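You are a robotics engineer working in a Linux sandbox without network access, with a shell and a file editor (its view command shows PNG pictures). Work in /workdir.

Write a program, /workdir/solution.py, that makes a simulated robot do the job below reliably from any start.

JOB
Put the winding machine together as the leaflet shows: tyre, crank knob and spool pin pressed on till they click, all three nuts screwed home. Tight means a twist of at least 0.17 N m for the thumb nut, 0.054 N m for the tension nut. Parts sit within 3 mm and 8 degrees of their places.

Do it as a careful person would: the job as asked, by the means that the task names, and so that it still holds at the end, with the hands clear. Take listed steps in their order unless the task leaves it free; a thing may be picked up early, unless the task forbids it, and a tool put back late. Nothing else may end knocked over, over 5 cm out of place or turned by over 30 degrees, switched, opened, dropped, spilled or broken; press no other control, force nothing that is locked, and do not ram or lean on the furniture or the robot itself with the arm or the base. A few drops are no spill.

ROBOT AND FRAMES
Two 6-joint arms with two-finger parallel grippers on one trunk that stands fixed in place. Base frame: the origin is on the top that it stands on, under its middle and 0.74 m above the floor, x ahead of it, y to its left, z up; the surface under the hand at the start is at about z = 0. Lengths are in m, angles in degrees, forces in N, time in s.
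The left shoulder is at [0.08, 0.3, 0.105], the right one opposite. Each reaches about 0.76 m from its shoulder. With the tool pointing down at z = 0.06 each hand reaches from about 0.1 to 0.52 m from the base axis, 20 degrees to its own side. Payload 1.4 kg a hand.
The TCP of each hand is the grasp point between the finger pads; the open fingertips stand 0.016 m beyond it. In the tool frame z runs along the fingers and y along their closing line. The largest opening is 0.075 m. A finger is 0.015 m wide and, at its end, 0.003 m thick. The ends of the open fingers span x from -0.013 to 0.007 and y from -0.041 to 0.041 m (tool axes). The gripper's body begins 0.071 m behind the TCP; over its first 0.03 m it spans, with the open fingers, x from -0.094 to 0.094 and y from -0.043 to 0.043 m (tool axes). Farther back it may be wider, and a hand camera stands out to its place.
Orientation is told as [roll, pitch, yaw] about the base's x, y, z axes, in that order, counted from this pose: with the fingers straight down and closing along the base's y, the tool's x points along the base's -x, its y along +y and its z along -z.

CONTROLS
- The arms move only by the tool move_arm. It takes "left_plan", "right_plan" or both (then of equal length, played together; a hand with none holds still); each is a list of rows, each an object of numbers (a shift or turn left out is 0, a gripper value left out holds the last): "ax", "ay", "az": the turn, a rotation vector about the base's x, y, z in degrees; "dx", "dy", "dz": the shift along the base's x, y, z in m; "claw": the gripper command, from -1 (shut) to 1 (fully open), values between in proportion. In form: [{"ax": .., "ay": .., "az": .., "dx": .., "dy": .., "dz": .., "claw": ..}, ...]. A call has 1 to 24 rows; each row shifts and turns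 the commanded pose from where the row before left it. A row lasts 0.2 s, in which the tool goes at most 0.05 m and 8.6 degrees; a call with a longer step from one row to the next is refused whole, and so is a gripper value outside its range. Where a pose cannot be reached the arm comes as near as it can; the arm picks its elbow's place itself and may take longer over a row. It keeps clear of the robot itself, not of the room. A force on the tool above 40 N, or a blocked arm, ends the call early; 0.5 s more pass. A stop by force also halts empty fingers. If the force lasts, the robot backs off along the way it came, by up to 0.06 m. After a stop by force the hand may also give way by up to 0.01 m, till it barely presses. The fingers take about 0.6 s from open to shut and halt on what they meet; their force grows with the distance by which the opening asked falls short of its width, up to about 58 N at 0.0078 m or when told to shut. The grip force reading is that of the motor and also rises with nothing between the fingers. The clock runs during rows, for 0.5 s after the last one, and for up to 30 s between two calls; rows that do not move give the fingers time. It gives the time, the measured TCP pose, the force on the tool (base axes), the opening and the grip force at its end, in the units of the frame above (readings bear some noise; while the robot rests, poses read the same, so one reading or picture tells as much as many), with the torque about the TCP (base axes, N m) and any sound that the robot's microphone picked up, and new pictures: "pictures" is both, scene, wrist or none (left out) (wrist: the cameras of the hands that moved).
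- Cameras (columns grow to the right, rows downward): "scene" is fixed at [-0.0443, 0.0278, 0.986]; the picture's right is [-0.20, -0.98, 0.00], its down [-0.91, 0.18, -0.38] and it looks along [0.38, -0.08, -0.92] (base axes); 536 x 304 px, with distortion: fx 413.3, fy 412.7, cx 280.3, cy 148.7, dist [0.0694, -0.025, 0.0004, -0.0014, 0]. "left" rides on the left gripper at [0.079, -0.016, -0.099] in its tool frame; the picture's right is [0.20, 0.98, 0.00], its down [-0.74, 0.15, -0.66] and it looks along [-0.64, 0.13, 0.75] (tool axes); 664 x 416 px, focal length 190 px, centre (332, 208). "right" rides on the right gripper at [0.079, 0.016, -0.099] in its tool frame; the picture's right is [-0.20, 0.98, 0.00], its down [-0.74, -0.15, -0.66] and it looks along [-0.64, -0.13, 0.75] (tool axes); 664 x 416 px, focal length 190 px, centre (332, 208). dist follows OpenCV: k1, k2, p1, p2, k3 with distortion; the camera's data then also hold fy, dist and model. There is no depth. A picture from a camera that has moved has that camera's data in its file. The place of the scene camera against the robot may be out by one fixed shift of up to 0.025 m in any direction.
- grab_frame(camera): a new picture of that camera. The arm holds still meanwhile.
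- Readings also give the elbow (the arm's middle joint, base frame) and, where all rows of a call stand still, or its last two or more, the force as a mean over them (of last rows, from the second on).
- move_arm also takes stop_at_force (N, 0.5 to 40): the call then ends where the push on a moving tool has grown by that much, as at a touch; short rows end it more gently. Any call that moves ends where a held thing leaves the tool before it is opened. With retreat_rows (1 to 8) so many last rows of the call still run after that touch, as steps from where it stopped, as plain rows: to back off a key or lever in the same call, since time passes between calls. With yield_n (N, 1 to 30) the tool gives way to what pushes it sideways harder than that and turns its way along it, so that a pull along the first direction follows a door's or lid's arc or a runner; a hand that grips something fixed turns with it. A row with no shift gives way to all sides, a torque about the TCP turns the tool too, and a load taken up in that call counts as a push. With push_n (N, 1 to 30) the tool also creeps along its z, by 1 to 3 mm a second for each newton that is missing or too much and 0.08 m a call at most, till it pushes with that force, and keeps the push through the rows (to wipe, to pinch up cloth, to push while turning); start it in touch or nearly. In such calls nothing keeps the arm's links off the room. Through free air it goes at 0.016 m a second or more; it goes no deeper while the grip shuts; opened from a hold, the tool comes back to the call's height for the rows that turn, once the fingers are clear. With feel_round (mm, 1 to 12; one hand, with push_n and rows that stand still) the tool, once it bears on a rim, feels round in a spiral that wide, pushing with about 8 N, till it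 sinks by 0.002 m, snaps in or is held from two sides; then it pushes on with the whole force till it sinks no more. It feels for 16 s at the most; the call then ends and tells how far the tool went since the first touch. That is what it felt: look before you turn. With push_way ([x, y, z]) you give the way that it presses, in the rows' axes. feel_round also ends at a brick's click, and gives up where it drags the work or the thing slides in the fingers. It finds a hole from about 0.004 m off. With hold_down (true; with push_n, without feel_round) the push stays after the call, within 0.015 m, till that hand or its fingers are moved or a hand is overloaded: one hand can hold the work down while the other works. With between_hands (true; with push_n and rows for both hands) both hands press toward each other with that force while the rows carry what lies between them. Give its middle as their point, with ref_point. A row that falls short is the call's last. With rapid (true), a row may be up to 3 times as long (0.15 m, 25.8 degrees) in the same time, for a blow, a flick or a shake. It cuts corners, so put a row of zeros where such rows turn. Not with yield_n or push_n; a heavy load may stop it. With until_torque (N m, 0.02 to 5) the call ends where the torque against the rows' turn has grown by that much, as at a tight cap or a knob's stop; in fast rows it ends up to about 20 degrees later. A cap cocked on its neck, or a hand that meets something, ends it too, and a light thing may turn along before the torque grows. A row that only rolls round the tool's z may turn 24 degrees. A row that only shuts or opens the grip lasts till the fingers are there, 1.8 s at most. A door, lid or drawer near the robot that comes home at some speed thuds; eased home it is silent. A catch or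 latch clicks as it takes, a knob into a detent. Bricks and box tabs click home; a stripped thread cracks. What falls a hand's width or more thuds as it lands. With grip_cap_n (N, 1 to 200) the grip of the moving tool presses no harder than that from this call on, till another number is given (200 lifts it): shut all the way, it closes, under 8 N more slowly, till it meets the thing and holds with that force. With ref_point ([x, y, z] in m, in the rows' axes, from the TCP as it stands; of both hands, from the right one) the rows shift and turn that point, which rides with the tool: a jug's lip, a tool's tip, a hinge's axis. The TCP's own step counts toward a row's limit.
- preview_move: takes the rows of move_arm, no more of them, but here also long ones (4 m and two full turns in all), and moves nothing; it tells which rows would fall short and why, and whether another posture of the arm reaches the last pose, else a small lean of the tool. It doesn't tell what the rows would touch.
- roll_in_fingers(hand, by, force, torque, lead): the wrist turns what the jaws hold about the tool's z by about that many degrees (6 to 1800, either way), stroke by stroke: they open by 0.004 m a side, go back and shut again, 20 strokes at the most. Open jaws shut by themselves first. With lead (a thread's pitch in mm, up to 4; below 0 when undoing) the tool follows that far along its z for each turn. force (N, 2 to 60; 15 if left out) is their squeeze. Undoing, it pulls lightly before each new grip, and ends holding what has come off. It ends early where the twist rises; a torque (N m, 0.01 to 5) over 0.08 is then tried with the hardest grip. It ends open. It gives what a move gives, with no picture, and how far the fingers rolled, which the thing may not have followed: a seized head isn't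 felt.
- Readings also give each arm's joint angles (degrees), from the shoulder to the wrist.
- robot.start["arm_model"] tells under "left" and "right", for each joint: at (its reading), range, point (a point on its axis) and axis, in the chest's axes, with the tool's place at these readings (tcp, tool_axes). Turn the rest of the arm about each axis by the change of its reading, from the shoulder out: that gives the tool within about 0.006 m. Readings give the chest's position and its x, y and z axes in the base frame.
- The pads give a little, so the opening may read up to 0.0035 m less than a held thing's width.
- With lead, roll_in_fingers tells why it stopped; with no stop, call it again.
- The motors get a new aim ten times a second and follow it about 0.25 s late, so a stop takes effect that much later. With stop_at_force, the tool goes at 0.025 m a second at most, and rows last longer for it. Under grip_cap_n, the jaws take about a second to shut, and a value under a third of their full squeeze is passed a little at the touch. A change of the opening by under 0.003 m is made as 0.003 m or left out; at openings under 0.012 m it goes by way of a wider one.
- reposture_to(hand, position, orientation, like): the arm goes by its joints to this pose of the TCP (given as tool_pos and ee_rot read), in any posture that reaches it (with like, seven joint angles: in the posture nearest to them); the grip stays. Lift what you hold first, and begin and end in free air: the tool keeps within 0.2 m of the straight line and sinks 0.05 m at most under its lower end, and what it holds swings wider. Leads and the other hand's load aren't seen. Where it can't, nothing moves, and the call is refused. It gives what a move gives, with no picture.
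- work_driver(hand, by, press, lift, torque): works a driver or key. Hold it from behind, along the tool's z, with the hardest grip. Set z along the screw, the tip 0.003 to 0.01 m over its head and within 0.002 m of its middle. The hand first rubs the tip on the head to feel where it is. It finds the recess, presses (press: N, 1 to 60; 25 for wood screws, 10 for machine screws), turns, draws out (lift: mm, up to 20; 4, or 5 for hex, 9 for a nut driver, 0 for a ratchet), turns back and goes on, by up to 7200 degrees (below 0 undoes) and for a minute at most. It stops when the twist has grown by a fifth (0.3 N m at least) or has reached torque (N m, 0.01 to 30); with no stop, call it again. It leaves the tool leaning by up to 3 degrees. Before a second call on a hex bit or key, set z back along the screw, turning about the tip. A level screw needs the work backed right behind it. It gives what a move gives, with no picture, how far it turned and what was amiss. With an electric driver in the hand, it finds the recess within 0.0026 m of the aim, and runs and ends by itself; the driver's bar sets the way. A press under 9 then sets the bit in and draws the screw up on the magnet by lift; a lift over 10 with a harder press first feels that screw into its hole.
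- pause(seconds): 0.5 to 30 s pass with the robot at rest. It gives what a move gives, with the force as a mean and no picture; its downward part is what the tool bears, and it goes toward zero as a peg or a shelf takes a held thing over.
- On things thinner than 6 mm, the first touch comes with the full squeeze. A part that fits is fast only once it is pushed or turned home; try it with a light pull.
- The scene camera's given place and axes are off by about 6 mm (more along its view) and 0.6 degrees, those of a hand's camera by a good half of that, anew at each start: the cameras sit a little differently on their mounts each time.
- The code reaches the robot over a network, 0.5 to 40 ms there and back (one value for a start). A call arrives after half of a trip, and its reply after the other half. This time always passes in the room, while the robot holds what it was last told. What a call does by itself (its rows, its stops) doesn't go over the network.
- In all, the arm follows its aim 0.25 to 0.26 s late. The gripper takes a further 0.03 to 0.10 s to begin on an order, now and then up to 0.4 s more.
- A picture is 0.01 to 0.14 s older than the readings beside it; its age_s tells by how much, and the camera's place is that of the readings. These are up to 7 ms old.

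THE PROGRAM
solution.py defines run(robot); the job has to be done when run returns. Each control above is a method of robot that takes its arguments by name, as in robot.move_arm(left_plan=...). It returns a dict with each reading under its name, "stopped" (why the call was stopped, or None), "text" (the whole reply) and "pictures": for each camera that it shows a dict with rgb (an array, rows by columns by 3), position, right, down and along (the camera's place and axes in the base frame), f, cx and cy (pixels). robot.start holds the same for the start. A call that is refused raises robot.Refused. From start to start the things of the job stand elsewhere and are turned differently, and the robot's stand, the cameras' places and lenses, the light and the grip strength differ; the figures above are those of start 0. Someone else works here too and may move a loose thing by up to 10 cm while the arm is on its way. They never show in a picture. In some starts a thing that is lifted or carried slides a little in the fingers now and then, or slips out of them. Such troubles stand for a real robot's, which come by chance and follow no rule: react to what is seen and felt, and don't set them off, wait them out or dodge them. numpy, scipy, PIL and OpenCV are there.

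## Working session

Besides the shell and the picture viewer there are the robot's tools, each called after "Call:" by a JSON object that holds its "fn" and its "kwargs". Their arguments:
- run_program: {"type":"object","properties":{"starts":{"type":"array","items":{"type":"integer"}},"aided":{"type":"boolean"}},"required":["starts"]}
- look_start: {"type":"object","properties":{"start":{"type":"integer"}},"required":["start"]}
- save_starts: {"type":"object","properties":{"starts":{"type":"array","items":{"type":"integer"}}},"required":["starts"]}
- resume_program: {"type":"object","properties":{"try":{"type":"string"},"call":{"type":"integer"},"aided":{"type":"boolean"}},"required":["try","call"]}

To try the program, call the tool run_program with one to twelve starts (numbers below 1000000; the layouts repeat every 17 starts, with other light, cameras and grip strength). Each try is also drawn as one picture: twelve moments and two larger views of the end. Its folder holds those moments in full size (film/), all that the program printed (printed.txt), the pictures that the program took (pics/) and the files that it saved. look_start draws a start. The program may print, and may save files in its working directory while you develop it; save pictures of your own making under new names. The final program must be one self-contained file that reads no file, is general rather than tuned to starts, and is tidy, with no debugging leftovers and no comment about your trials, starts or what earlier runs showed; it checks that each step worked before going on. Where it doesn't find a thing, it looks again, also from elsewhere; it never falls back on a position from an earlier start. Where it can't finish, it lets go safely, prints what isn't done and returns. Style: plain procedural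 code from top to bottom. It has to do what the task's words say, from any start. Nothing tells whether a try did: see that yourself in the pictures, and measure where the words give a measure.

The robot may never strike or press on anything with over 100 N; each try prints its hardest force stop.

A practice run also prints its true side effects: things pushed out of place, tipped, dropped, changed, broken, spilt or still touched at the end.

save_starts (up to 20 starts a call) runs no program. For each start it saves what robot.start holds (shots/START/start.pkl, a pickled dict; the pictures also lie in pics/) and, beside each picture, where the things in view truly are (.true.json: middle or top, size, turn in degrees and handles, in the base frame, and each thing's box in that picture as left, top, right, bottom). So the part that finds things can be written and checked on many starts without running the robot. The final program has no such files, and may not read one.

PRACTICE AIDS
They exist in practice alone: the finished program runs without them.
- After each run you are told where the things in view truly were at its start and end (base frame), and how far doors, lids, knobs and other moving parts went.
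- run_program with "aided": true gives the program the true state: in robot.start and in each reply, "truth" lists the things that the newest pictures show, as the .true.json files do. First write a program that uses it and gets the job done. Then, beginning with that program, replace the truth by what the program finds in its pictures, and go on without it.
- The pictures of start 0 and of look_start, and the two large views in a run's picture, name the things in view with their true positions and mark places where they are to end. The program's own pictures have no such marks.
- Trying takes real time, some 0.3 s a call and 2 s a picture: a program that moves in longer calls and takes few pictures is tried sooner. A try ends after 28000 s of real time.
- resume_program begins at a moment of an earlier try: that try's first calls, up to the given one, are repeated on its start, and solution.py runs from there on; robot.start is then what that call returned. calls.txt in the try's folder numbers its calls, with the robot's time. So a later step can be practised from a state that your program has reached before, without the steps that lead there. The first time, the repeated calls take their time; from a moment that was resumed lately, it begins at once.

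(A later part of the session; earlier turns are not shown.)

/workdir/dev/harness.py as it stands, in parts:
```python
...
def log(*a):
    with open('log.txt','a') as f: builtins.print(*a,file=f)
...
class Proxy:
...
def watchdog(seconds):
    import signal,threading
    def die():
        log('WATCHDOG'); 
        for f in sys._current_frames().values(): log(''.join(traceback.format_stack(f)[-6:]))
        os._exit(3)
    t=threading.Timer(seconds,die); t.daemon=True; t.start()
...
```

```bash
cd /workdir
cat > solution.py <<'E'
import sys; sys.path.insert(0,'/workdir/dev')
from harness import *
from scipy.spatial.transform import Rotation
watchdog(400)
def run(robot):
    R=Proxy(robot); r=robot.start
    def mv(rows,**k):
        nonlocal r
        r=R.move_arm(left_plan=rows,**k); return r
    def axis(): return Rotation.from_euler('xyz',r['left_ee_rot'],degrees=True).as_matrix()@np.array([0,0,-1.])
    def roll(deg,step=23.5):
        n=int(np.ceil(abs(deg)/step)); a=axis()*deg/n
        return [dict(ax=a[0],ay=a[1],az=a[2]) for _ in range(n)]
    def see(tag):
        g=R.grab_frame(camera='left'); t=[t for t in g['truth'] if t['name']=='tension nut']; b=[t for t in g['truth'] if 'base' in t['name']]
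        log(tag,'j6',r['left_joint angles'][6],[(x['centre'],x['yaw'],x['tilt'],x['foot_top_z']) for x in t],[(x['centre'],x['yaw']) for x in b])
    see('start')
    for k in range(9):
        j=r['left_joint angles'][6]
        mv(roll(1)); 
        if k==0: mv(roll(20)); see('dir')
        mv([dict(claw=0.029/0.0375-1)])
        sign=1
        j=r['left_joint angles'][6]
        mv(roll(-100-j)); see('back')
        mv([dict(claw=-1)],grip_cap_n=10)
        for c in range(3 if k<2 else 1):
            mv(roll(200/(3 if k<2 else 1)),push_n=3,until_torque=0.12); see('turn')
E
```

```text
(no output)
```

Call:
{"fn": "resume_program", "kwargs": {"try": "020_start0", "call": 82, "aided": true}}

```text
start 0: the program ran to its end; ended at 135 s after 74 calls; force stops 0; side effects: wind disc0 is still touched; picture: runs/021_start0/film.png
truly, at the start (base frame, m): winding machine base middle [0.291, 0.002, 0.027], turned 171.0 degrees; winder spindle middle [0.354, 0.2, 0.029], turned -93.0 degrees; drive wheel middle [0.383, -0.184, 0.029], turned -102.0 degrees; spacer middle [0.492, -0.346, 0.008], turned 81.0 degrees; spacer middle [0.401, -0.282, 0.016], turned -31.0 degrees; bearing bar middle [0.449, -0.255, 0.017], turned -102.0 degrees; crank arm middle [0.305, -0.165, 0.016], turned -102.0 degrees; steel bobbin middle [0.165, 0.195, 0.006], turned -102.0 degrees; tension disc middle [0.36, 0.324, 0.016], turned -93.0 degrees; tension disc middle [0.357, 0.262, 0.016], turned -93.0 degrees; winder spool middle [0.404, 0.332, 0.028], turned 17.0 degrees; rubber tyre middle [0.29, 0.225, 0.011], turned -76.0 degrees; thumb nut middle [0.313, -0.301, 0.013], turned 9.0 degrees; thumb nut middle [0.342, -0.263, 0.013], turned 164.0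 degrees; crank knob middle [0.159, 0.249, 0.008], turned 117.0 degrees; tension nut middle [0.403, 0.208, 0.013], turned -9.0 degrees
truly, at the end (base frame, m): winding machine base middle [0.291, 0.002, 0.027], turned 171.0 degrees; winder spindle middle [0.354, 0.2, 0.029], turned -92.0 degrees; drive wheel middle [0.383, -0.184, 0.029], turned -102.0 degrees; spacer middle [0.492, -0.346, 0.008], turned 81.0 degrees; spacer middle [0.401, -0.282, 0.016], turned -31.0 degrees; bearing bar middle [0.449, -0.255, 0.017], turned -102.0 degrees; crank arm middle [0.305, -0.165, 0.016], turned -102.0 degrees; steel bobbin middle [0.165, 0.195, 0.006], turned -102.0 degrees; tension disc middle [0.33, -0.042, 0.031], turned 21.0 degrees; tension disc middle [0.33, -0.043, 0.025], turned -118.0 degrees; winder spool middle [0.404, 0.332, 0.028], turned 17.0 degrees; thumb nut middle [0.313, -0.301, 0.013], turned 9.0 degrees; thumb nut middle [0.342, -0.263, 0.013], turned 164.0 degrees; crank knob middle [0.159, 0.249, 0.008], turned 117.0 degrees; tension nut middle [0.33, -0.042, 0.046], turned 111.0 degrees; spool pin middle [0.425, 0.251, 0.013], turned -43.0 degrees
```

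```bash
cd /workdir; cut -c1-330 runs/021_start0/log.txt | head -80
```

```text
start j6 -1.3 [([0.33, -0.042, 0.047], -46.0, 0, [0.04, 0.054])] [([0.291, 0.002, 0.027], 171.0)]
  #2 t81.8 l  n1 d[0. 0. 0.] -> p[335.3 -34.9  63.2] F[ 2 -3  2] T[0.09, -0.05, 0.03] w20.9 g22  
  #3 t82.6 l  n1 d[0. 0. 0.] -> p[334.7 -35.7  62.8] F[-4  5 -1] T[-0.1, 0.12, 0.08] w20.9 g23  
dir j6 -19.9 [([0.33, -0.042, 0.047], -66.0, 0, [0.04, 0.054])] [([0.291, 0.002, 0.027], 171.0)]
  #5 t83.6 l  n1 d[0. 0. 0.] c29 -> p[334.5 -34.5  61.5] F[ 0 -1  0] T[-0.02, 0.06, 0.05] w29.0 g0  
  #6 t84.9 l  n4 d[0. 0. 0.] -> p[335.  -33.6  55.8] F[ 3 -3  1] T[0.0, -0.03, -0.07] w29.0 g0  
back j6 52.7 [([0.33, -0.042, 0.047], -66.0, 0, [0.04, 0.054])] [([0.291, 0.002, 0.027], 171.0)]
  #8 t86.3 l  n1 d[0. 0. 0.] c0 {'grip_cap_n': 10}-> p[336.1 -34.7  56.4] F[ 2 -2  1] T[0.04, 0.01, -0.02] w21.1 g7  
  #9 t87.9 l  n3 d[0. 0. 0.] {'push_n': 3, 'until_torque': 0.12}-> p[336.  -37.2  57. ] F[ 2 -4  5] T[-0.01, 0.08, 0.06] w21.1 g6  
turn j6 -7.8 [([0.33, -0.042, 0.047], -133.0, 0, [0.04, 0.054])] [([0.291, 0.002, 0.027], 171.0)]
  #11 t89.5 l  n3 d[0. 0. 0.] {'push_n': 3, 'until_torque': 0.12}-> p[334.3 -37.7  54.8] F[ 3 -8  7] T[0.04, 0.17, 0.08] w21.4 g9  
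turn j6 -69.8 [([0.33, -0.042, 0.047], 160.0, 0, [0.04, 0.054])] [([0.291, 0.002, 0.027], 171.0)]
  #13 t90.7 l  n3 d[0. 0. 0.] {'push_n': 3, 'until_torque': 0.12}-> p[333.8 -36.5  52.4] F[ 2 -4  5] T[0.03, 0.13, -0.05] w21.4 g9  left hand out of reach, approached as far as the arm can: row 3 (row 3: joint 6 at its end (1 is at the shoulder); short by 0.0 m and 19.0 degrees)
turn j6 -117.5 [([0.33, -0.042, 0.046], 111.0, 0, [0.039, 0.054])] [([0.291, 0.002, 0.027], 171.0)]
  #15 t91.5 l  n1 d[0. 0. 0.] -> p[332.8 -37.1  52.1] F[-1  1  0] T[0.02, 0.04, 0.04] w21.4 g9  
  #16 t92.4 l  n1 d[0. 0. 0.] c29 -> p[333.3 -35.3  49.4] F[0 0 2] T[0.03, 0.04, 0.0] w29.5 g0  
  #17 t93.2 l  n1 d[0. 0. 0.] -> p[332.9 -35.6  49.4] F[-2  1  1] T[-0.02, 0.06, -0.01] w29.5 g0  left hand out of reach, approached as far as the arm can: row 1 (row 1: joint 6 at its end (1 is at the shoulder); short by 0.001 m and 17.0 degrees)
back j6 -117.5 [([0.33, -0.042, 0.046], 111.0, 0, [0.039, 0.053])] [([0.291, 0.002, 0.027], 171.0)]
  #19 t98.8 l  n1 d[0. 0. 0.] c0 {'grip_cap_n': 10}-> p[333.3 -35.8  47.9] F[0 2 1] T[0.12, 0.11, -0.01] w23.9 g8  
  #20 t99.5 l  n3 d[0. 0. 0.] {'push_n': 3, 'until_torque': 0.12}-> p[333.3 -35.8  47.9] F[-1  0  0] T[0.1, 0.09, 0.0] w23.9 g8  left hand out of reach, approached as far as the arm can: row 1 (row 1: joint 6 at its end (1 is at the shoulder); short by 0.0 m and 22.0 degrees)
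turn j6 -117.5 [([0.33, -0.042, 0.046], 111.0, 0, [0.039, 0.054])] [([0.291, 0.002, 0.027], 171.0)]
  #22 t100.3 l  n3 d[0. 0. 0.] {'push_n': 3, 'until_torque': 0.12}-> p[333.3 -35.8  47.9] F[0 0 1] T[0.06, 0.06, -0.03] w23.9 g8  left hand out of reach, approached as far as the arm can: row 1 (row 1: joint 6 at its end (1 is at the shoulder); short by 0.0 m and 22.0 degrees)
turn j6 -117.5 [([0.33, -0.042, 0.046], 111.0, 0, [0.039, 0.054])] [([0.291, 0.002, 0.027], 171.0)]
  #24 t101.1 l  n3 d[0. 0. 0.] {'push_n': 3, 'until_torque': 0.12}-> p[333.3 -35.8  47.9] F[ 0 -1  1] T[0.07, 0.09, -0.01] w23.9 g8  left hand out of reach, approached as far as the arm can: row 1 (row 1: joint 6 at its end (1 is at the shoulder); short by 0.0 m and 22.0 degrees)
turn j6 -117.5 [([0.33, -0.042, 0.046], 111.0, 0, [0.039, 0.054])] [([0.291, 0.002, 0.027], 171.0)]
  #26 t101.9 l  n1 d[0. 0. 0.] -> p[333.  -36.1  47.8] F[-3  4  0] T[0.02, 0.07, 0.05] w23.9 g8  
  #27 t102.7 l  n1 d[0. 0. 0.] c29 -> p[332.9 -35.5  46.1] F[ 2 -2  0] T[0.05, 0.01, 0.02] w29.0 g0  
  #28 t103.4 l  n1 d[0. 0. 0.] -> p[332.9 -35.5  45.9] F[ 1 -1  1] T[0.01, -0.01, 0.0] w29.0 g0  left hand out of reach, approached as far as the arm can: row 1 (row 1: joint 6 at its end (1 is at the shoulder); short by 0.002 m and 18.0 degrees)
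back j6 -117.7 [([0.33, -0.042, 0.046], 111.0, 0, [0.039, 0.053])] [([0.291, 0.002, 0.027], 171.0)]
  #30 t104.6 l  n1 d[0. 0. 0.] c0 {'grip_cap_n': 10}-> p[332.7 -36.   45.8] F[0 1 0] T[-0.05, -0.03, 0.04] w25.2 g14  
  #31 t105.4 l  n9 d[0. 0. 0.] {'push_n': 3, 'until_torque': 0.12}-> p[332.7 -36.   45.8] F[0 1 0] T[0.0, -0.02, -0.02] w25.2 g14  left hand out of reach, approached as far as the arm can: row 1 (row 1: joint 6 at its end (1 is at the shoulder); short by 0.0 m and 22.0 degrees)
turn j6 -117.6 [([0.33, -0.042, 0.046], 111.0, 0, [0.039, 0.053])] [([0.291, 0.002, 0.027], 171.0)]
  #33 t106.2 l  n1 d[0. 0. 0.] -> p[331.9 -36.7  45.6] F[0 2 0] T[-0.02, 0.04, -0.01] w25.2 g14  
  #34 t107.4 l  n1 d[0. 0. 0.] c29 -> p[332.  -36.2  44.9] F[ 4 -6  1] T[0.05, 0.01, 0.04] w29.2 g0  
  #35 t108.2 l  n1 d[0. 0. 0.] -> p[331.5 -36.4  44.4] F[ 1 -2  0] T[0.01, 0.04, 0.01] w29.2 g0  left hand out of reach, approached as far as the arm can: row 1 (row 1: joint 6 at its end (1 is at the shoulder); short by 0.002 m and 18.0 degrees)
back j6 -117.6 [([0.33, -0.042, 0.046], 111.0, 0, [0.039, 0.053])] [([0.291, 0.002, 0.027], 171.0)]
  #37 t109.2 l  n1 d[0. 0. 0.] c0 {'grip_cap_n': 10}-> p[331.3 -36.6  44.4] F[ 2 -1  0] T[0.01, 0.07, -0.02] w25.4 g12  
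  #38 t109.9 l  n9 d[0. 0. 0.] {'push_n': 3, 'until_torque': 0.12}-> p[331.3 -36.6  44.4] F[ 2 -1  0] T[0.04, 0.09, 0.03] w25.4 g12  left hand out of reach, approached as far as the arm can: row 1 (row 1: joint 6 at its end (1 is at the shoulder); short by 0.0 m and 22.0 degrees)
turn j6 -117.6 [([0.33, -0.042, 0.046], 111.0, 0, [0.039, 0.053])] [([0.291, 0.002, 0.027], 171.0)]
  #40 t110.7 l  n1 d[0. 0. 0.] -> p[331.1 -36.9  44.9] F[ 0  1 -1] T[-0.03, 0.02, 0.0] w25.4 g12  
  #41 t112.0 l  n1 d[0. 0. 0.] c29 -> p[330.6 -37.1  44.8] F[-1  1 -1] T[-0.01, -0.06, 0.03] w29.3 g0  
  #42 t112.8 l  n1 d[0. 0. 0.] -> p[330.6 -37.1  44.8] F[ 0  1 -1] T[-0.03, -0.05, 0.0] w29.3 g0  left hand out of reach, approached as far as the arm can: row 1 (row 1: joint 6 at its end (1 is at the shoulder); short by 0.002 m and 18.0 degrees)
back j6 -117.7 [([0.33, -0.042, 0.046], 111.0, 0, [0.039, 0.053])] [([0.291, 0.002, 0.027], 171.0)]
  #44 t114.0 l  n1 d[0. 0. 0.] c0 {'grip_cap_n': 10}-> p[330.1 -37.5  45.1] F[0 1 0] T[-0.01, 0.07, 0.01] w25.2 g14  
  #45 t114.7 l  n9 d[0. 0. 0.] {'push_n': 3, 'until_torque': 0.12}-> p[330.  -37.5  45.1] F[2 0 0] T[-0.02, 0.05, -0.01] w25.2 g13  left hand out of reach, approached as far as the arm can: row 1 (row 1: joint 6 at its end (1 is at the shoulder); short by 0.0 m and 22.0 degrees)
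turn j6 -117.6 [([0.33, -0.042, 0.046], 111.0, 0, [0.039, 0.053])] [([0.291, 0.002, 0.027], 171.0)]
  #47 t115.5 l  n1 d[0. 0. 0.] -> p[329.7 -37.6  45.3] F[3 0 0] T[-0.04, 0.05, -0.08] w25.2 g14  
  #48 t116.8 l  n1 d[0. 0. 0.] c29 -> p[329.1 -37.1  45.4] F[-1  3 -1] T[0.02, -0.05, -0.03] w29.2 g0  
  #49 t117.5 l  n1 d[0. 0. 0.] -> p[329.1 -37.1  45.4] F[0 2 0] T[0.0, -0.02, 0.03] w29.2 g0  left hand out of reach, approached as far as the arm can: row 1 (row 1: joint 6 at its end (1 is at the shoulder); short by 0.002 m and 18.0 degrees)
back j6 -117.5 [([0.33, -0.042, 0.046], 111.0, 0, [0.039, 0.053])] [([0.291, 0.002, 0.027], 171.0)]
  #51 t118.5 l  n1 d[0. 0. 0.] c0 {'grip_cap_n': 10}-> p[328.3 -37.6  45.4] F[ 1 -3  1] T[0.05, 0.09, 0.03] w25.4 g12  
  #52 t119.3 l  n9 d[0. 0. 0.] {'push_n': 3, 'until_torque': 0.12}-> p[328.3 -37.5  45.3] F[ 2 -1  0] T[0.01, 0.07, 0.02] w25.4 g12  left hand out of reach, approached as far as the arm can: row 1 (row 1: joint 6 at its end (1 is at the shoulder); short by 0.0 m and 22.0 degrees)
turn j6 -117.5 [([0.33, -0.042, 0.046], 111.0, 0, [0.039, 0.053])] [([0.291, 0.002, 0.027], 171.0)]
  #54 t120.1 l  n1 d[0. 0. 0.] -> p[328.1 -37.6  45.7] F[1 0 0] T[-0.01, 0.06, 0.02] w25.4 g12  
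  #55 t121.3 l  n1 d[0. 0. 0.] c29 -> p[326.  -39.2  45.4] F[0 0 1] T[0.0, -0.03, 0.02] w29.3 g0  
  #56 t122.1 l  n1 d[0. 0. 0.] -> p[326.  -39.2  45.4] F[0 0 0] T[0.06, 0.01, 0.01] w29.3 g0  left hand out of reach, approached as far as the arm can: row 1 (row 1: joint 6 at its end (1 is at the shoulder); short by 0.002 m and 18.0 degrees)
back j6 -117.5 [([0.33, -0.042, 0.046], 111.0, 0, [0.039, 0.053])] [([0.291, 0.002, 0.027], 171.0)]
  #58 t123.5 l  n1 d[0. 0. 0.] c0 {'grip_cap_n': 10}-> p[324.5 -37.8  45. ] F[-1  0  0] T[0.06, 0.0, 0.05] w23.8 g9  
  #59 t124.2 l  n9 d[0. 0. 0.] {'push_n': 3, 'until_torque': 0.12}-> p[324.5 -37.8  45. ] F[1 1 0] T[0.01, 0.02, 0.03] w23.8 g9  left hand out of reach, approached as far as the arm can: row 1 (row 1: joint 6 at its end (1 is at the shoulder); short by 0.0 m and 22.0 degrees)
turn j6 -117.6 [([0.33, -0.042, 0.046], 111.0, 0, [0.039, 0.053])] [([0.291, 0.002, 0.027], 171.0)]
  #61 t125.1 l  n1 d[0. 0. 0.] -> p[324.  -38.2  45. ] F[-1  6  0] T[-0.04, 0.01, 0.05] w23.8 g8  
  #62 t126.3 l  n1 d[0. 0. 0.] c29 -> p[324.  -38.2  45.1] F[1 0 0] T[0.04, 0.0, 0.02] w28.6 g0  
  #63 t127.0 l  n1 d[0. 0. 0.] -> p[324.  -38.2  45. ] F[0 0 1] T[0.08, 0.03, 0.03] w28.6 g0  left hand out of reach, approached as far as the arm can: row 1 (row 1: joint 6 at its end (1 is at the shoulder); short by 0.002 m and 18.0 degrees)
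back j6 -117.6 [([0.33, -0.042, 0.046], 111.0, 0, [0.039, 0.053])] [([0.291, 0.002, 0.027], 171.0)]
  #65 t128.7 l  n1 d[0. 0. 0.] c0 {'grip_cap_n': 10}-> p[323.4 -38.3  45. ] F[0 0 1] T[-0.01, 0.01, 0.01] w23.2 g11  
  #66 t129.5 l  n9 d[0. 0. 0.] {'push_n': 3, 'until_torque': 0.12}-> p[323.4 -38.3  45. ] F[0 2 1] T[-0.02, 0.0, 0.02] w23.2 g12  left hand out of reach, approached as far as the arm can: row 1 (row 1: joint 6 at its end (1 is at the shoulder); short by 0.0 m and 22.0 degrees)
turn j6 -117.6 [([0.33, -0.042, 0.046], 111.0, 0, [0.039, 0.053])] [([0.291, 0.002, 0.027], 171.0)]
  #68 t130.4 l  n1 d[0. 0. 0.] -> p[322.6 -38.4  44.8] F[-3  7  0] T[0.01, -0.06, -0.06] w23.0 g11  
  #69 t131.3 l  n1 d[0. 0. 0.] c29 -> p[321.6 -40.2  45. ] F[-1  2 -1] T[0.01, -0.01, 0.02] w29.2 g0  
  #70 t132.1 l  n1 d[0. 0. 0.] -> p[321.6 -40.2  45. ] F[-1  2 -1] T[0.04, 0.0, 0.05] w29.2 g0  left hand out of reach, approached as far as the arm can: row 1 (row 1: joint 6 at its end (1 is at the shoulder); short by 0.002 m and 18.0 degrees)
back j6 -117.5 [([0.33, -0.042, 0.046], 111.0, 0, [0.039, 0.053])] [([0.291, 0.002, 0.027], 171.0)]
  #72 t134.3 l  n1 d[0. 0. 0.] c0 {'grip_cap_n': 10}-> p[316.7 -41.4  43.7] F[-1 -1  1] T[0.05, 0.07, 0.0] w0.0 g4  
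  #73 t135.0 l  n9 d[0. 0. 0.] {'push_n': 3, 'until_torque': 0.12}-> p[316.7 -41.4  43.7] F[-1  1  0] T[0.03, 0.09, 0.02] w0.0 g4  left hand out of reach, approached as far as the arm can: row 1 (row 1: joint 6 at its end (1 is at the shoulder); short by 0.0 m and 22.0 degrees)
turn j6 -117.4 [([0.33, -0.042, 0.046], 111.0, 0, [0.039, 0.053])] [([0.291, 0.002, 0.027], 171.0)]
```

```bash
cd /workdir; cat > solution.py <<'E'
import sys; sys.path.insert(0,'/workdir/dev')
from harness import *
from scipy.spatial.transform import Rotation
watchdog(400)
def run(robot):
    R=Proxy(robot); r=robot.start
    def mv(rows,**k):
        nonlocal r
        r=R.move_arm(left_plan=rows,**k); return r
    def axis(): return Rotation.from_euler('xyz',r['left_ee_rot'],degrees=True).as_matrix()@np.array([0,0,-1.])
    def roll(deg,step=23.5):
        n=int(np.ceil(abs(deg)/step)); a=axis()*deg/n
        return [dict(ax=a[0],ay=a[1],az=a[2]) for _ in range(n)]
    def see(tag):
        g=R.grab_frame(camera='left'); t=[t for t in g['truth'] if t['name']=='tension nut']; b=[t for t in g['truth'] if 'base' in t['name']]
        log(tag,'j6',r['left_joint angles'][6],[(x['centre'],x['yaw'],x['tilt'],x['foot_top_z']) for x in t],[(x['centre'],x['yaw']) for x in b])
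    def goto(p):
        for _ in range(3):
            d=p-np.array(r['left_tool_pos'])
            if np.linalg.norm(d)<0.0015: break
            mv([dict(dx=d[0],dy=d[1],dz=d[2])])
    p0=np.array(r['left_tool_pos']); see('start')
    def stroke(k,cap,tq,step=23.5,span=216):
        mv([dict(claw=0.029/0.0375-1)])
        goto(p0-[0,0,min(0.006,0.0007*k)])
        mv(roll(r['left_joint angles'][6]-108))
        goto(p0-[0,0,min(0.006,0.0007*k)])
        mv([dict(claw=-1)],grip_cap_n=cap)
        mv(roll(span,step),**(dict(until_torque=tq) if tq else {})); see('turn')
        return r['stopped']
    for k in range(14):
        if stroke(k,10,0.06): break
    for cap,tq in ((10,0.06),(10,0.1),(10,0),(20,0),(35,0),(200,0)):
        log('TEST',cap,tq)
        stroke(10,cap,tq,3,36)
        mv([{}]*3)
E
```

```text
(no output)
```

Call:
{"fn": "resume_program", "kwargs": {"try": "020_start0", "call": 82, "aided": true}}

```text
start 0: the program ran to its end; ended at 281 s after 175 calls; force stops 0; side effects: wind tension is still touched; picture: runs/022_start0/film.png
truly, at the start (base frame, m): winding machine base middle [0.291, 0.002, 0.027], turned 171.0 degrees; winder spindle middle [0.354, 0.2, 0.029], turned -93.0 degrees; drive wheel middle [0.383, -0.184, 0.029], turned -102.0 degrees; spacer middle [0.492, -0.346, 0.008], turned 81.0 degrees; spacer middle [0.401, -0.282, 0.016], turned -31.0 degrees; bearing bar middle [0.449, -0.255, 0.017], turned -102.0 degrees; crank arm middle [0.305, -0.165, 0.016], turned -102.0 degrees; steel bobbin middle [0.165, 0.195, 0.006], turned -102.0 degrees; tension disc middle [0.36, 0.324, 0.016], turned -93.0 degrees; tension disc middle [0.357, 0.262, 0.016], turned -93.0 degrees; winder spool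 middle [0.404, 0.332, 0.028], turned 17.0 degrees; rubber tyre middle [0.29, 0.225, 0.011], turned -76.0 degrees; thumb nut middle [0.313, -0.301, 0.013], turned 9.0 degrees; thumb nut middle [0.342, -0.263, 0.013], turned 164.0 degrees; crank knob middle [0.159, 0.249, 0.008], turned 117.0 degrees; tension nut middle [0.403, 0.208, 0.013], turned -9.0 degrees
truly, at the end (base frame, m): winding machine base middle [0.291, 0.002, 0.027], turned 171.0 degrees; winder spindle middle [0.354, 0.2, 0.029], turned -92.0 degrees; drive wheel middle [0.383, -0.184, 0.029], turned -102.0 degrees; spacer middle [0.492, -0.346, 0.008], turned 81.0 degrees; spacer middle [0.401, -0.282, 0.016], turned -31.0 degrees; bearing bar middle [0.449, -0.255, 0.017], turned -102.0 degrees; crank arm middle [0.305, -0.165, 0.016], turned -102.0 degrees; steel bobbin middle [0.165, 0.195, 0.006], turned -102.0 degrees; tension disc middle [0.329, -0.042, 0.031], turned -20.0 degrees; tension disc middle [0.329, -0.042, 0.025], turned -126.0 degrees; winder spool middle [0.404, 0.332, 0.028], turned 17.0 degrees; rubber tyre middle [0.29, 0.225, 0.011], turned -76.0 degrees; thumb nut middle [0.313, -0.301, 0.013], turned 9.0 degrees; thumb nut middle [0.342, -0.263, 0.013], turned 164.0 degrees; crank knob middle [0.159, 0.249, 0.008], turned 117.0 degrees; tension nut middle [0.33, -0.042, 0.043], turned -74.0 degrees
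```

```bash
cd /workdir; grep -v "l  n1 d" runs/022_start0/log.txt | cut -c1-300 | head -90; grep -c . runs/022_start0/log.txt
```

```text
start j6 -1.3 [([0.33, -0.042, 0.047], -46.0, 0, [0.04, 0.054])] [([0.291, 0.002, 0.027], 171.0)]
  #3 t83.6 l  n5 d[0. 0. 0.] -> p[335.4 -34.1  56.6] F[ 4 -4  1] T[0.06, 0.05, -0.07] w29.0 g0  
  #7 t90.2 l  n10 d[0. 0. 0.] {'until_torque': 0.06}-> p[334.5 -35.8  65.7] F[-1  0  0] T[-0.04, 0.07, 0.1] w21.1 g6  
turn j6 -102.2 [([0.33, -0.042, 0.046], 98.0, 0, [0.039, 0.053])] [([0.291, 0.002, 0.027], 171.0)]
  #12 t95.3 l  n9 d[0. 0. 0.] -> p[337.3 -33.6  59.6] F[ 6 -7  2] T[0.06, 0.01, -0.06] w29.0 g0  
  #17 t102.6 l  n10 d[0. 0. 0.] {'until_torque': 0.06}-> p[333.6 -36.2  65.4] F[ 2 -6  2] T[-0.07, 0.09, 0.14] w20.9 g10  
turn j6 -107.6 [([0.33, -0.042, 0.046], -118.0, 0, [0.039, 0.053])] [([0.291, 0.002, 0.027], 171.0)]
  #22 t108.1 l  n10 d[0. 0. 0.] -> p[337.3 -34.7  60.5] F[ 4 -3  2] T[0.01, 0.04, -0.07] w28.8 g0  
  #25 t113.9 l  n10 d[0. 0. 0.] {'until_torque': 0.06}-> p[334.  -36.3  61.3] F[ 3 -6  1] T[-0.08, 0.05, 0.11] w21.1 g7  
turn j6 -107.9 [([0.33, -0.042, 0.046], 30.0, 0, [0.038, 0.053])] [([0.291, 0.002, 0.027], 171.0)]
  #29 t117.0 l  n10 d[0. 0. 0.] -> p[336.1 -33.1  63.9] F[ 1 -1  1] T[-0.01, -0.01, 0.0] w29.0 g0  left hand out of reach, approached as far as the arm can: row 4 (row 4: joint 4 at its end (1 is at the shoulder); short by 0.002 m and 14.0 degrees)
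  #34 t122.4 l  n10 d[0. 0. 0.] {'until_torque': 0.06}-> p[336.9 -35.8  58.9] F[ 4 -6  2] T[0.07, 0.06, 0.05] w21.4 g8  left hand out of reach, approached as far as the arm can: row 4 (row 4: joint 6 at its end (1 is at the shoulder); short by 0.001 m and 5.0 degrees)
turn j6 -117.3 [([0.33, -0.042, 0.045], -51.0, 0, [0.038, 0.052])] [([0.291, 0.002, 0.027], 171.0)]
  #38 t125.8 l  n10 d[0. 0. 0.] -> p[333.2 -33.6  62.2] F[-9 10 -3] T[0.01, 0.01, 0.06] w29.3 g0  left hand out of reach, approached as far as the arm can: row 5 (row 5: joint 4 at its end (1 is at the shoulder); short by 0.002 m and 19.0 degrees)
  #41 t130.2 l  n10 d[0. 0. 0.] {'until_torque': 0.06}-> p[336.6 -35.6  56.3] F[ 2 -3  0] T[-0.03, -0.01, 0.01] w21.4 g6  left hand out of reach, approached as far as the arm can: row 5 (row 5: joint 6 at its end (1 is at the shoulder); short by 0.001 m and 14.0 degrees)
turn j6 -117.3 [([0.33, -0.042, 0.045], -146.0, 0, [0.038, 0.052])] [([0.291, 0.002, 0.027], 171.0)]
  #45 t133.8 l  n10 d[0. 0. 0.] -> p[332.3 -33.6  63.2] F[-6  9 -2] T[-0.09, 0.0, -0.07] w29.5 g0  left hand out of reach, approached as far as the arm can: row 5 (row 5: joint 4 at its end (1 is at the shoulder); short by 0.002 m and 8.0 degrees)
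  #48 t138.8 l  n10 d[0. 0. 0.] {'until_torque': 0.06}-> p[336.9 -35.9  54.1] F[ 1 -3  1] T[0.03, 0.07, 0.08] w21.1 g12  left hand out of reach, approached as far as the arm can: row 5 (row 5: joint 6 at its end (1 is at the shoulder); short by 0.001 m and 3.0 degrees)
turn j6 -117.3 [([0.33, -0.042, 0.045], 111.0, 0, [0.038, 0.052])] [([0.291, 0.002, 0.027], 171.0)]
  #52 t143.5 l  n10 d[0. 0. 0.] -> p[336.8 -35.7  58.1] F[ 6 -9  2] T[0.06, 0.07, -0.11] w29.0 g0  
  #55 t147.3 l  n10 d[0. 0. 0.] {'until_torque': 0.06}-> p[336.7 -35.6  60.9] F[-6  5  0] T[0.12, -0.07, 0.07] w21.4 g9  left hand out of reach, approached as far as the arm can: row 5 (row 5: joint 4 at its end (1 is at the shoulder); short by 0.002 m and 18.0 degrees)
turn j6 12.0 [([0.33, -0.042, 0.045], 22.0, 0, [0.038, 0.052])] [([0.291, 0.002, 0.027], 171.0)]
  #60 t151.4 l  n5 d[0. 0. 0.] -> p[335.7 -35.2  54.9] F[-1  2 -1] T[0.03, 0.02, -0.01] w29.3 g0  
  #64 t156.9 l  n10 d[0. 0. 0.] {'until_torque': 0.06}-> p[336.7 -35.9  62.4] F[ 2 -3  0] T[0.12, -0.01, 0.02] w21.1 g12  left hand out of reach, approached as far as the arm can: row 4 (row 4: joint 4 at its end (1 is at the shoulder); short by 0.002 m and 7.0 degrees)
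turn j6 27.2 [([0.33, -0.042, 0.045], -58.0, 0, [0.037, 0.052])] [([0.291, 0.002, 0.027], 171.0)]
  #68 t160.3 l  n4 d[0. 0. 0.] -> p[335.2 -35.5  54.3] F[-3  3 -1] T[0.05, -0.01, -0.07] w29.2 g0  
  #73 t167.1 l  n10 d[0. 0. 0.] {'until_torque': 0.06}-> p[336.5 -36.7  61.7] F[-1  0  1] T[0.0, 0.0, 0.04] w21.4 g9  left hand out of reach, approached as far as the arm can: row 5 (row 5: joint 4 at its end (1 is at the shoulder); short by 0.002 m and 22.0 degrees)
turn j6 22.3 [([0.33, -0.042, 0.044], -143.0, 0, [0.037, 0.051])] [([0.291, 0.002, 0.027], 171.0)]
  #79 t171.8 l  n4 d[0. 0. 0.] -> p[336.5 -36.   52.3] F[ 2 -1  0] T[-0.01, -0.04, -0.09] w29.5 g0  
  #83 t177.6 l  n10 d[0. 0. 0.] {'until_torque': 0.06}-> p[336.8 -35.4  60.1] F[-7  8  0] T[0.13, -0.1, 0.06] w21.2 g12  left hand out of reach, approached as far as the arm can: row 4 (row 4: joint 4 at its end (1 is at the shoulder); short by 0.002 m and 4.0 degrees)
turn j6 25.5 [([0.33, -0.042, 0.044], 137.0, 0, [0.037, 0.051])] [([0.291, 0.002, 0.027], 171.0)]
  #87 t181.1 l  n4 d[0. 0. 0.] -> p[335.4 -35.8  54.5] F[ 8 -7  1] T[0.0, 0.06, -0.03] w29.2 g0  
  #92 t187.9 l  n10 d[0. 0. 0.] {'until_torque': 0.06}-> p[336.7 -36.6  59.5] F[-1  1  0] T[0.09, -0.02, 0.04] w21.1 g12  left hand out of reach, approached as far as the arm can: row 5 (row 5: joint 4 at its end (1 is at the shoulder); short by 0.002 m and 18.0 degrees)
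turn j6 19.1 [([0.33, -0.042, 0.044], 47.0, 0, [0.037, 0.051])] [([0.291, 0.002, 0.027], 171.0)]
  #98 t192.7 l  n4 d[0. 0. 0.] -> p[336.1 -35.7  54.6] F[ 6 -6  2] T[0.02, 0.06, -0.06] w29.0 g0  
  #103 t199.0 l  n10 d[0. 0. 0.] {'until_torque': 0.06}-> p[336.1 -36.7  64. ] F[ 7 -7  3] T[0.05, -0.03, 0.08] w21.2 g7  left hand out of reach, approached as far as the arm can: row 4 (row 4: joint 4 at its end (1 is at the shoulder); short by 0.002 m and 4.0 degrees)
turn j6 24.5 [([0.33, -0.042, 0.044], -35.0, 0, [0.037, 0.051])] [([0.291, 0.002, 0.027], 171.0)]
  #107 t202.2 l  n4 d[0. 0. 0.] -> p[335.9 -33.5  53.7] F[-6  5 -2] T[-0.01, -0.09, -0.01] w29.2 g0  
  #112 t207.9 l  n10 d[0. 0. 0.] {'until_torque': 0.06}-> p[336.3 -36.8  61.4] F[ 2 -4  2] T[0.08, 0.03, 0.05] w21.6 g7  left hand out of reach, approached as far as the arm can: row 5 (row 5: joint 4 at its end (1 is at the shoulder); short by 0.002 m and 11.0 degrees)
turn j6 12.2 [([0.33, -0.042, 0.044], -134.0, 0, [0.037, 0.051])] [([0.291, 0.002, 0.027], 171.0)]
  #116 t211.3 l  n5 d[0. 0. 0.] -> p[335.  -34.4  51.5] F[ 0  0 -2] T[-0.05, -0.05, -0.06] w28.6 g0  
  #119 t216.2 l  n10 d[0. 0. 0.] {'until_torque': 0.06}-> p[337.  -36.2  59.8] F[-1  2  0] T[0.12, 0.02, 0.05] w21.4 g10  left hand out of reach, approached as far as the arm can: row 5 (row 5: joint 4 at its end (1 is at the shoulder); short by 0.002 m and 18.0 degrees)
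turn j6 17.5 [([0.33, -0.042, 0.043], 137.0, 0, [0.036, 0.05])] [([0.291, 0.002, 0.027], 171.0)]
TEST 10 0.06
  #124 t220.4 l  n4 d[0. 0. 0.] -> p[334.9 -36.1  54.5] F[ 8 -6  0] T[-0.01, 0.05, -0.05] w29.3 g0  
  #128 t228.8 l  n12 d[0. 0. 0.] {'until_torque': 0.06}-> p[335.7 -34.8  58.4] F[-2  1  0] T[0.12, 0.07, 0.04] w20.9 g12  
turn j6 68.5 [([0.33, -0.042, 0.043], 101.0, 0, [0.036, 0.05])] [([0.291, 0.002, 0.027], 171.0)]
  #130 t229.9 l  n3 d[0. 0. 0.] -> p[335.7 -34.6  58.5] F[-2  2  0] T[0.08, 0.06, 0.07] w20.9 g11  
TEST 10 0.1
  #133 t232.6 l  n2 d[0. 0. 0.] -> p[337.8 -34.5  58.5] F[ 6 -6  1] T[0.03, 0.0, -0.06] w28.8 g0  
  #137 t240.8 l  n12 d[0. 0. 0.] {'until_torque': 0.1}-> p[335.5 -34.9  59.2] F[ 3 -3  1] T[0.11, 0.03, 0.01] w21.1 g12  
turn j6 72.0 [([0.33, -0.042, 0.043], 68.0, 0, [0.036, 0.05])] [([0.291, 0.002, 0.027], 171.0)]
  #139 t242.0 l  n3 d[0. 0. 0.] -> p[336.1 -34.2  59. ] F[-1  1  0] T[0.07, 0.09, 0.01] w21.1 g12  
TEST 10 0
  #142 t244.7 l  n2 d[0. 0. 0.] -> p[337.1 -33.4  55.2] F[ 7 -6  1] T[0.07, 0.01, -0.08] w29.2 g0  
  #147 t251.2 l  n12 d[0. 0. 0.] -> p[335.3 -35.1  60.9] F[-4  3  0] T[0.07, 0.08, 0.07] w21.2 g12  
turn j6 72.0 [([0.33, -0.042, 0.043], 34.0, 0, [0.036, 0.05])] [([0.291, 0.002, 0.027], 171.0)]
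  #149 t252.4 l  n3 d[0. 0. 0.] -> p[335.4 -35.1  61. ] F[-2  2  0] T[0.02, 0.03, 0.04] w21.2 g12  
TEST 20 0
  #152 t255.1 l  n2 d[0. 0. 0.] -> p[336.5 -35.3  55.1] F[ 8 -5  2] T[0.05, 0.05, -0.05] w29.3 g0  
  #155 t260.1 l  n12 d[0. 0. 0.] -> p[335.5 -34.6  57. ] F[-6  6  0] T[0.21, -0.01, 0.08] w21.1 g16  
turn j6 72.2 [([0.33, -0.042, 0.043], -1.0, 0, [0.036, 0.05])] [([0.291, 0.002, 0.027], 171.0)]
  #157 t261.3 l  n3 d[0. 0. 0.] -> p[336.2 -34.   57.3] F[-1  1  0] T[0.08, 0.05, 0.04] w21.1 g16  
TEST 35 0
  #159 t263.2 l  n2 d[0. 0. 0.] -> p[336.9 -33.1  56.4] F[ 5 -4  1] T[0.05, -0.02, -0.07] w29.2 g0  
  #162 t268.1 l  n12 d[0. 0. 0.] -> p[335.7 -34.6  58.2] F[0 0 0] T[0.35, 0.12, 0.07] w20.7 g32  
turn j6 72.4 [([0.33, -0.042, 0.043], -37.0, 1, [0.036, 0.05])] [([0.291, 0.002, 0.027], 171.0)]
  #164 t269.4 l  n3 d[0. 0. 0.] -> p[335.6 -34.6  58.1] F[-1  0  0] T[0.19, 0.06, 0.06] w20.7 g31  
TEST 200 0
  #168 t273.1 l  n2 d[0. 0. 0.] -> p[336.4 -34.5  54.3] F[ 6 -7  0] T[0.09, 0.0, -0.09] w28.6 g0  
  #173 t279.3 l  n12 d[0. 0. 0.] -> p[336.5 -34.2  62.3] F[ 4 -6  1] T[0.52, 0.24, 0.14] w20.2 g59  
turn j6 72.4 [([0.33, -0.042, 0.043], -74.0, 1, [0.036, 0.05])] [([0.291, 0.002, 0.027], 171.0)]
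  #175 t280.5 l  n3 d[0. 0. 0.] -> p[336.  -34.6  62.1] F[0 0 1] T[0.34, 0.17, 0.04] w20.2 g58  
181
```

```bash
cd /workdir; stat -c '%w %y %n' runs/022_start0/log.txt runs/021_start0/log.txt runs/020_start7/log.txt; sed -n 1,12p runs/022_start0/log.txt | cut -c1-150; for s in 5 7 11; do echo == $s; sed -n '1,/SLID/p' runs/020_start$s/log.txt | cut -c1-260; done
```

```text
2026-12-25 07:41:09.117438388 +0000 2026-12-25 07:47:12.678952646 +0000 runs/022_start0/log.txt
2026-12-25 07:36:40.609428574 +0000 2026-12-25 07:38:57.761433587 +0000 runs/021_start0/log.txt
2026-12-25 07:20:16.757392615 +0000 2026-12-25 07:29:35.231568025 +0000 runs/020_start7/log.txt
start j6 -1.3 [([0.33, -0.042, 0.047], -46.0, 0, [0.04, 0.054])] [([0.291, 0.002, 0.027], 171.0)]
  #2 t82.0 l  n1 d[0. 0. 0.] c29 -> p[335.3 -34.5  62.8] F[0 0 1] T[-0.01, 0.02, -0.02] w29.0 g0  
  #3 t83.6 l  n5 d[0. 0. 0.] -> p[335.4 -34.1  56.6] F[ 4 -4  1] T[0.06, 0.05, -0.07] w29.0 g0  
  #4 t84.3 l  n1 d[ 0.2 -0.5  6.6] -> p[335.  -33.1  63.4] F[ 6 -6  1] T[0.04, 0.0, -0.06] w29.0 g0  
  #5 t85.1 l  n1 d[ 0.6 -1.5 -0.2] -> p[335.4 -34.1  64.1] F[-2  2  0] T[0.04, 0.06, -0.06] w29.0 g0  
  #6 t86.4 l  n1 d[0. 0. 0.] c0 {'grip_cap_n': 10}-> p[334.3 -33.5  66. ] F[ 2 -1  1] T[0.12, 0.06, -0.02] w21.1 g6  
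  #7 t90.2 l  n10 d[0. 0. 0.] {'until_torque': 0.06}-> p[334.5 -35.8  65.7] F[-1  0  0] T[-0.04, 0.07, 0.1] w21.1 g6  
turn j6 -102.2 [([0.33, -0.042, 0.046], 98.0, 0, [0.039, 0.053])] [([0.291, 0.002, 0.027], 171.0)]
  #9 t91.4 l  n1 d[0. 0. 0.] c29 -> p[333.3 -36.5  65.8] F[ 3 -4  2] T[0.05, 0.02, 0.0] w29.0 g0  
  #10 t92.2 l  n1 d[ 2.3  1.9 -3.3] -> p[337.3 -34.7  62.8] F[ 3 -3  1] T[0.01, 0.05, 0.05] w29.0 g0  
  #11 t92.9 l  n1 d[-1.7  0.1 -0.3] -> p[336.7 -34.2  61.8] F[ 1 -1  2] T[0.0, 0.01, 0.0] w29.0 g0  
  #12 t95.3 l  n9 d[0. 0. 0.] -> p[337.3 -33.6  59.6] F[ 6 -7  2] T[0.06, 0.01, -0.06] w29.0 g0  
== 5
BASE PLAN [-50.   10.    0.    0.    0.   14.9] spare -0.028366434099757032 0.01983747757247445 0.04276944086472671
  #1 t2.9 r  n4 d[-117.4  -80.7   46.4] -> p[ 283.6 -377.3  164.4] F[5 0 3] T[0.0, -0.06, 0.02] w75.0 g0  
  #2 t6.2 l  n14 d[-112.3 -327.7  -48.1] c72 -> p[284.4 -30.7  62. ] F[ 3 -4  2] T[0.08, 0.02, -0.01] w72.0 g0  
  shot 0 l
  base found 0.69 [-0.4 -0.7  1.7 -0.1 -0.1  0.1]
  #4 t7.2 l  n2 d[ -0.7  -2.1 -20.9] -> p[284.9 -32.7  43.7] F[1 0 1] T[0.06, 0.0, 0.0] w72.0 g0  
  #5 t7.9 l  n1 d[-1.7  0.5 -7.2] -> p[284.4 -31.6  37. ] F[ 3 -4  3] T[0.1, 0.03, 0.01] w72.0 g0  
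  #6 t8.6 l  n1 d[-1.1 -0.5 -0.4] -> p[282.4 -31.8  34.6] F[ 2 -3  1] T[0.02, 0.02, -0.01] w72.0 g0  
  #7 t9.4 l  n1 d[ 0.7 -0.2  1.9] -> p[282.8 -31.8  35.4] F[ 0  3 -1] T[-0.04, -0.03, -0.01] w72.0 g0  
  #8 t10.1 l  n1 d[ 0.5 -0.2  1.6] -> p[283.2 -32.6  36.6] F[-2  4 -1] T[-0.02, 0.02, -0.02] w72.0 g0  
  #9 t11.5 l  n1 d[0. 0. 0.] c0 {'grip_cap_n': 200}-> p[283.8 -33.2  37.3] F[ 1 -1  1] T[0.05, 0.07, 0.0] w57.1 g58  
  #10 t12.4 l  n2 d[-15.    3.5  -1.7] -> p[282.2 -33.6  37.4] F[ 8 -5  2] T[0.13, 0.97, -0.53] w57.2 g58  
  #11 t14.1 l  n3 d[-21.    5.1  -1.3] -> p[303.7 -33.4  38.4] F[5 2 2] T[-0.04, 0.3, -0.01] w7.0 g55 stopped in row 3 (left hand): the held thing left the tool; the commanded pose is now the measured one stopped in row 3 (left hand): the held thing left the t
  #12 t16.4 l  n9 d[-62.9  11.8  -2. ] -> p[287.6 -36.5  39.1] F[12  2  1] T[-0.16, 0.29, 0.03] w6.5 g58  
  #13 t18.3 l  n7 d[-48.1  14.   -2.8] -> p[261.5 -39.3  39.3] F[18 -6  2] T[0.0, 0.28, -0.08] w5.9 g58  
  #14 t21.2 l  n12 d[0. 0. 0.] {'yield_n': 2}-> p[258.8 -38.1  39.4] F[10  1  2] T[-0.11, 0.03, 0.01] w5.5 g58  
  #15 t22.4 l  n1 d[0. 0. 0.] c75 -> p[250.8 -30.4  39.1] F[11  1  2] T[-0.11, 0.01, 0.06] w74.2 g0  
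  #16 t23.6 l  n3 d[ 0.6 -0.  45. ] -> p[198.8  -8.6  79.1] F[-2  2 -2] T[-0.01, -0.06, -0.04] w75.0 g0  
  shot 1 l
  base found 0.16 [-13.3   2.7   0.7   0.1  -0.1 -14.2]
SLID [ 20.  -18.5   0.    0.    0.   -0.6] -0.0074496380390191574
== 7
BASE PLAN [-40.   20.    0.    0.    0.  -14.9] spare -0.016555715654089698 0.020230355901652286 0.028901482847919602
  #1 t3.0 l  n4 d[-125.3   80.5   49.9] -> p[275.1 375.3 159.9] F[5 0 3] T[0.03, 0.07, -0.04] w75.1 g0  
  #2 t6.6 r  n15 d[-104.6  293.4  -58.7] c72 -> p[292.4  -3.4  62.2] F[-3 -3 -1] T[-0.03, -0.02, -0.05] w71.9 g0  
  shot 0 r
  base found 0.70 [ 1.3  1.6  1.1  0.3 -0.2 -0.1]
  #4 t7.6 r  n2 d[ -0.1   1.8 -22.2] -> p[292.4  -1.2  40.4] F[0 0 1] T[-0.03, 0.03, 0.0] w71.9 g0  
  #5 t8.4 r  n1 d[-0.1 -0.6 -4.3] -> p[292.2  -2.   36.9] F[0 0 1] T[-0.04, 0.02, -0.01] w71.9 g0  
  #6 t9.8 r  n1 d[0. 0. 0.] c0 {'grip_cap_n': 200}-> p[292.   -2.5  36.6] F[-2 -4  0] T[0.2, -0.2, -0.01] w57.1 g60  
  #7 t10.8 r  n2 d[-11.9   6.6  -1.2] -> p[290.3  -0.7  36.2] F[ 4 -2  1] T[-0.06, 1.14, 0.54] w57.1 g60  
  #8 t12.8 r  n3 d[-16.6   8.6  -0.2] -> p[313.3   4.8  36.9] F[ 2 -1  1] T[-0.02, 0.44, -0.06] w7.0 g60 stopped in row 3 (right hand): the held thing left the tool; the commanded pose is now the measured one stopped in row 3 (right hand): the held thing left 
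  #9 t15.0 r  n8 d[-55.3  11.6  -0.9] -> p[303.    9.5  37.3] F[14 -1  0] T[0.06, 0.49, 0.12] w6.7 g60  
  #10 t16.9 r  n7 d[-46.5   7.3  -0.9] -> p[273.2  23.3  38.1] F[13 -4  3] T[-0.13, 0.25, 0.16] w5.8 g61  
  #11 t19.9 r  n12 d[0. 0. 0.] {'yield_n': 2}-> p[273.5  23.4  38.3] F[ 9 -4  0] T[0.01, 0.21, 0.03] w5.8 g60  
  #12 t21.0 r  n1 d[0. 0. 0.] c75 -> p[242.2  26.5  37.7] F[ 3 -2  0] T[0.03, -0.11, 0.04] w75.1 g0  
  #13 t22.2 r  n3 d[ 0.5  0.1 45. ] -> p[224.2  22.7  76.7] F[4 4 0] T[0.02, -0.07, 0.05] w75.1 g0  
  shot 1 r
  base found 0.09 [-3.   5.1  0.5  0.1  0.1  0.1]
SLID [18.3  7.9  0.   0.   0.  -0.1] 0.003920138871996659
== 11
BASE PLAN [-110.    0.    0.    0.    0.    0.] spare -0.05134556055160133 0.024486445049016592 0.026562215236365774
  #1 t3.0 r  n4 d[-112.7  -75.    46.3] -> p[ 287.  -368.9  160.5] F[4 0 3] T[0.03, 0.02, -0.01] w75.0 g0  
  #2 t5.7 l  n11 d[ -46.9 -301.3  -43.9] c72 -> p[350.2  -8.9  62.7] F[ 6 -9  2] T[0.01, 0.07, 0.07] w72.0 g0  
  shot 0 l
  base found 0.66 [-0.4  1.6 -1.4  0.  -0.3  0.3]
  #4 t6.8 l  n2 d[ -1.5   5.3 -22.1] -> p[346.   -2.7  35.9] F[ 2 -3  1] T[0.03, 0.04, 0.03] w72.0 g0  
  #5 t7.5 l  n1 d[ 2.7 -1.1  1.1] -> p[348.5  -2.6  37.9] F[-3  3 -2] T[-0.05, 0.0, -0.01] w72.0 g0  
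  #6 t8.2 l  n1 d[ 0.6 -0.9 -0.9] -> p[348.9  -2.5  38. ] F[ 0  1 -1] T[0.0, 0.0, 0.03] w72.0 g0  
  #7 t9.0 l  n1 d[ 0.3 -0.9 -1. ] -> p[348.9  -2.7  37.9] F[-1  0 -1] T[-0.01, 0.05, 0.03] w72.0 g0  
  #8 t10.4 l  n1 d[0. 0. 0.] c0 {'grip_cap_n': 200}-> p[348.7  -2.9  37.9] F[-2  0 -1] T[-0.02, -0.07, 0.06] w57.2 g56  
  #9 t11.9 l  n5 d[-36.9  -1.2   1.6] -> p[343.5  -4.2  37.7] F[11  0  0] T[-0.48, 1.26, -0.12] w57.2 g56  
  #10 t13.9 l  n7 d[-50.8  -2.2   1.9] -> p[310.4 -11.6  37.8] F[14 -1 -2] T[-0.28, 0.67, -0.18] w57.6 g56  
  #11 t16.4 l  n10 d[-70.7   4.6   2.2] -> p[256.7 -16.4  38.8] F[13 -3 -6] T[-0.08, -0.03, -0.24] w57.6 g56  
  #12 t17.6 l  n3 d[-17.4   9.3   1.1] -> p[244.3 -15.   39.4] F[13 -2  0] T[0.03, -0.14, -0.09] w57.2 g56  
  #13 t20.5 l  n12 d[0. 0. 0.] {'yield_n': 2}-> p[245.5 -14.6  39.2] F[ 7  0 -3] T[0.05, -0.59, -0.04] w57.2 g56  
  #14 t21.4 l  n1 d[0. 0. 0.] c75 -> p[212.9  -1.   44.1] F[ 9 -1  6] T[-0.24, 0.01, 0.24] w74.5 g0  
  #15 t22.6 l  n3 d[ 0.8  1.1 44.9] -> p[191.7  11.2  88.6] F[1 0 0] T[-0.05, -0.09, -0.04] w75.0 g0  
  shot 1 l
  base found 0.66 [ 1.9  0.9 -2.9  0.5  0.  -2.3]
SLID [ 8.9 -7.7  0.   0.   0.  -2.5] 0.013668543304203307
```

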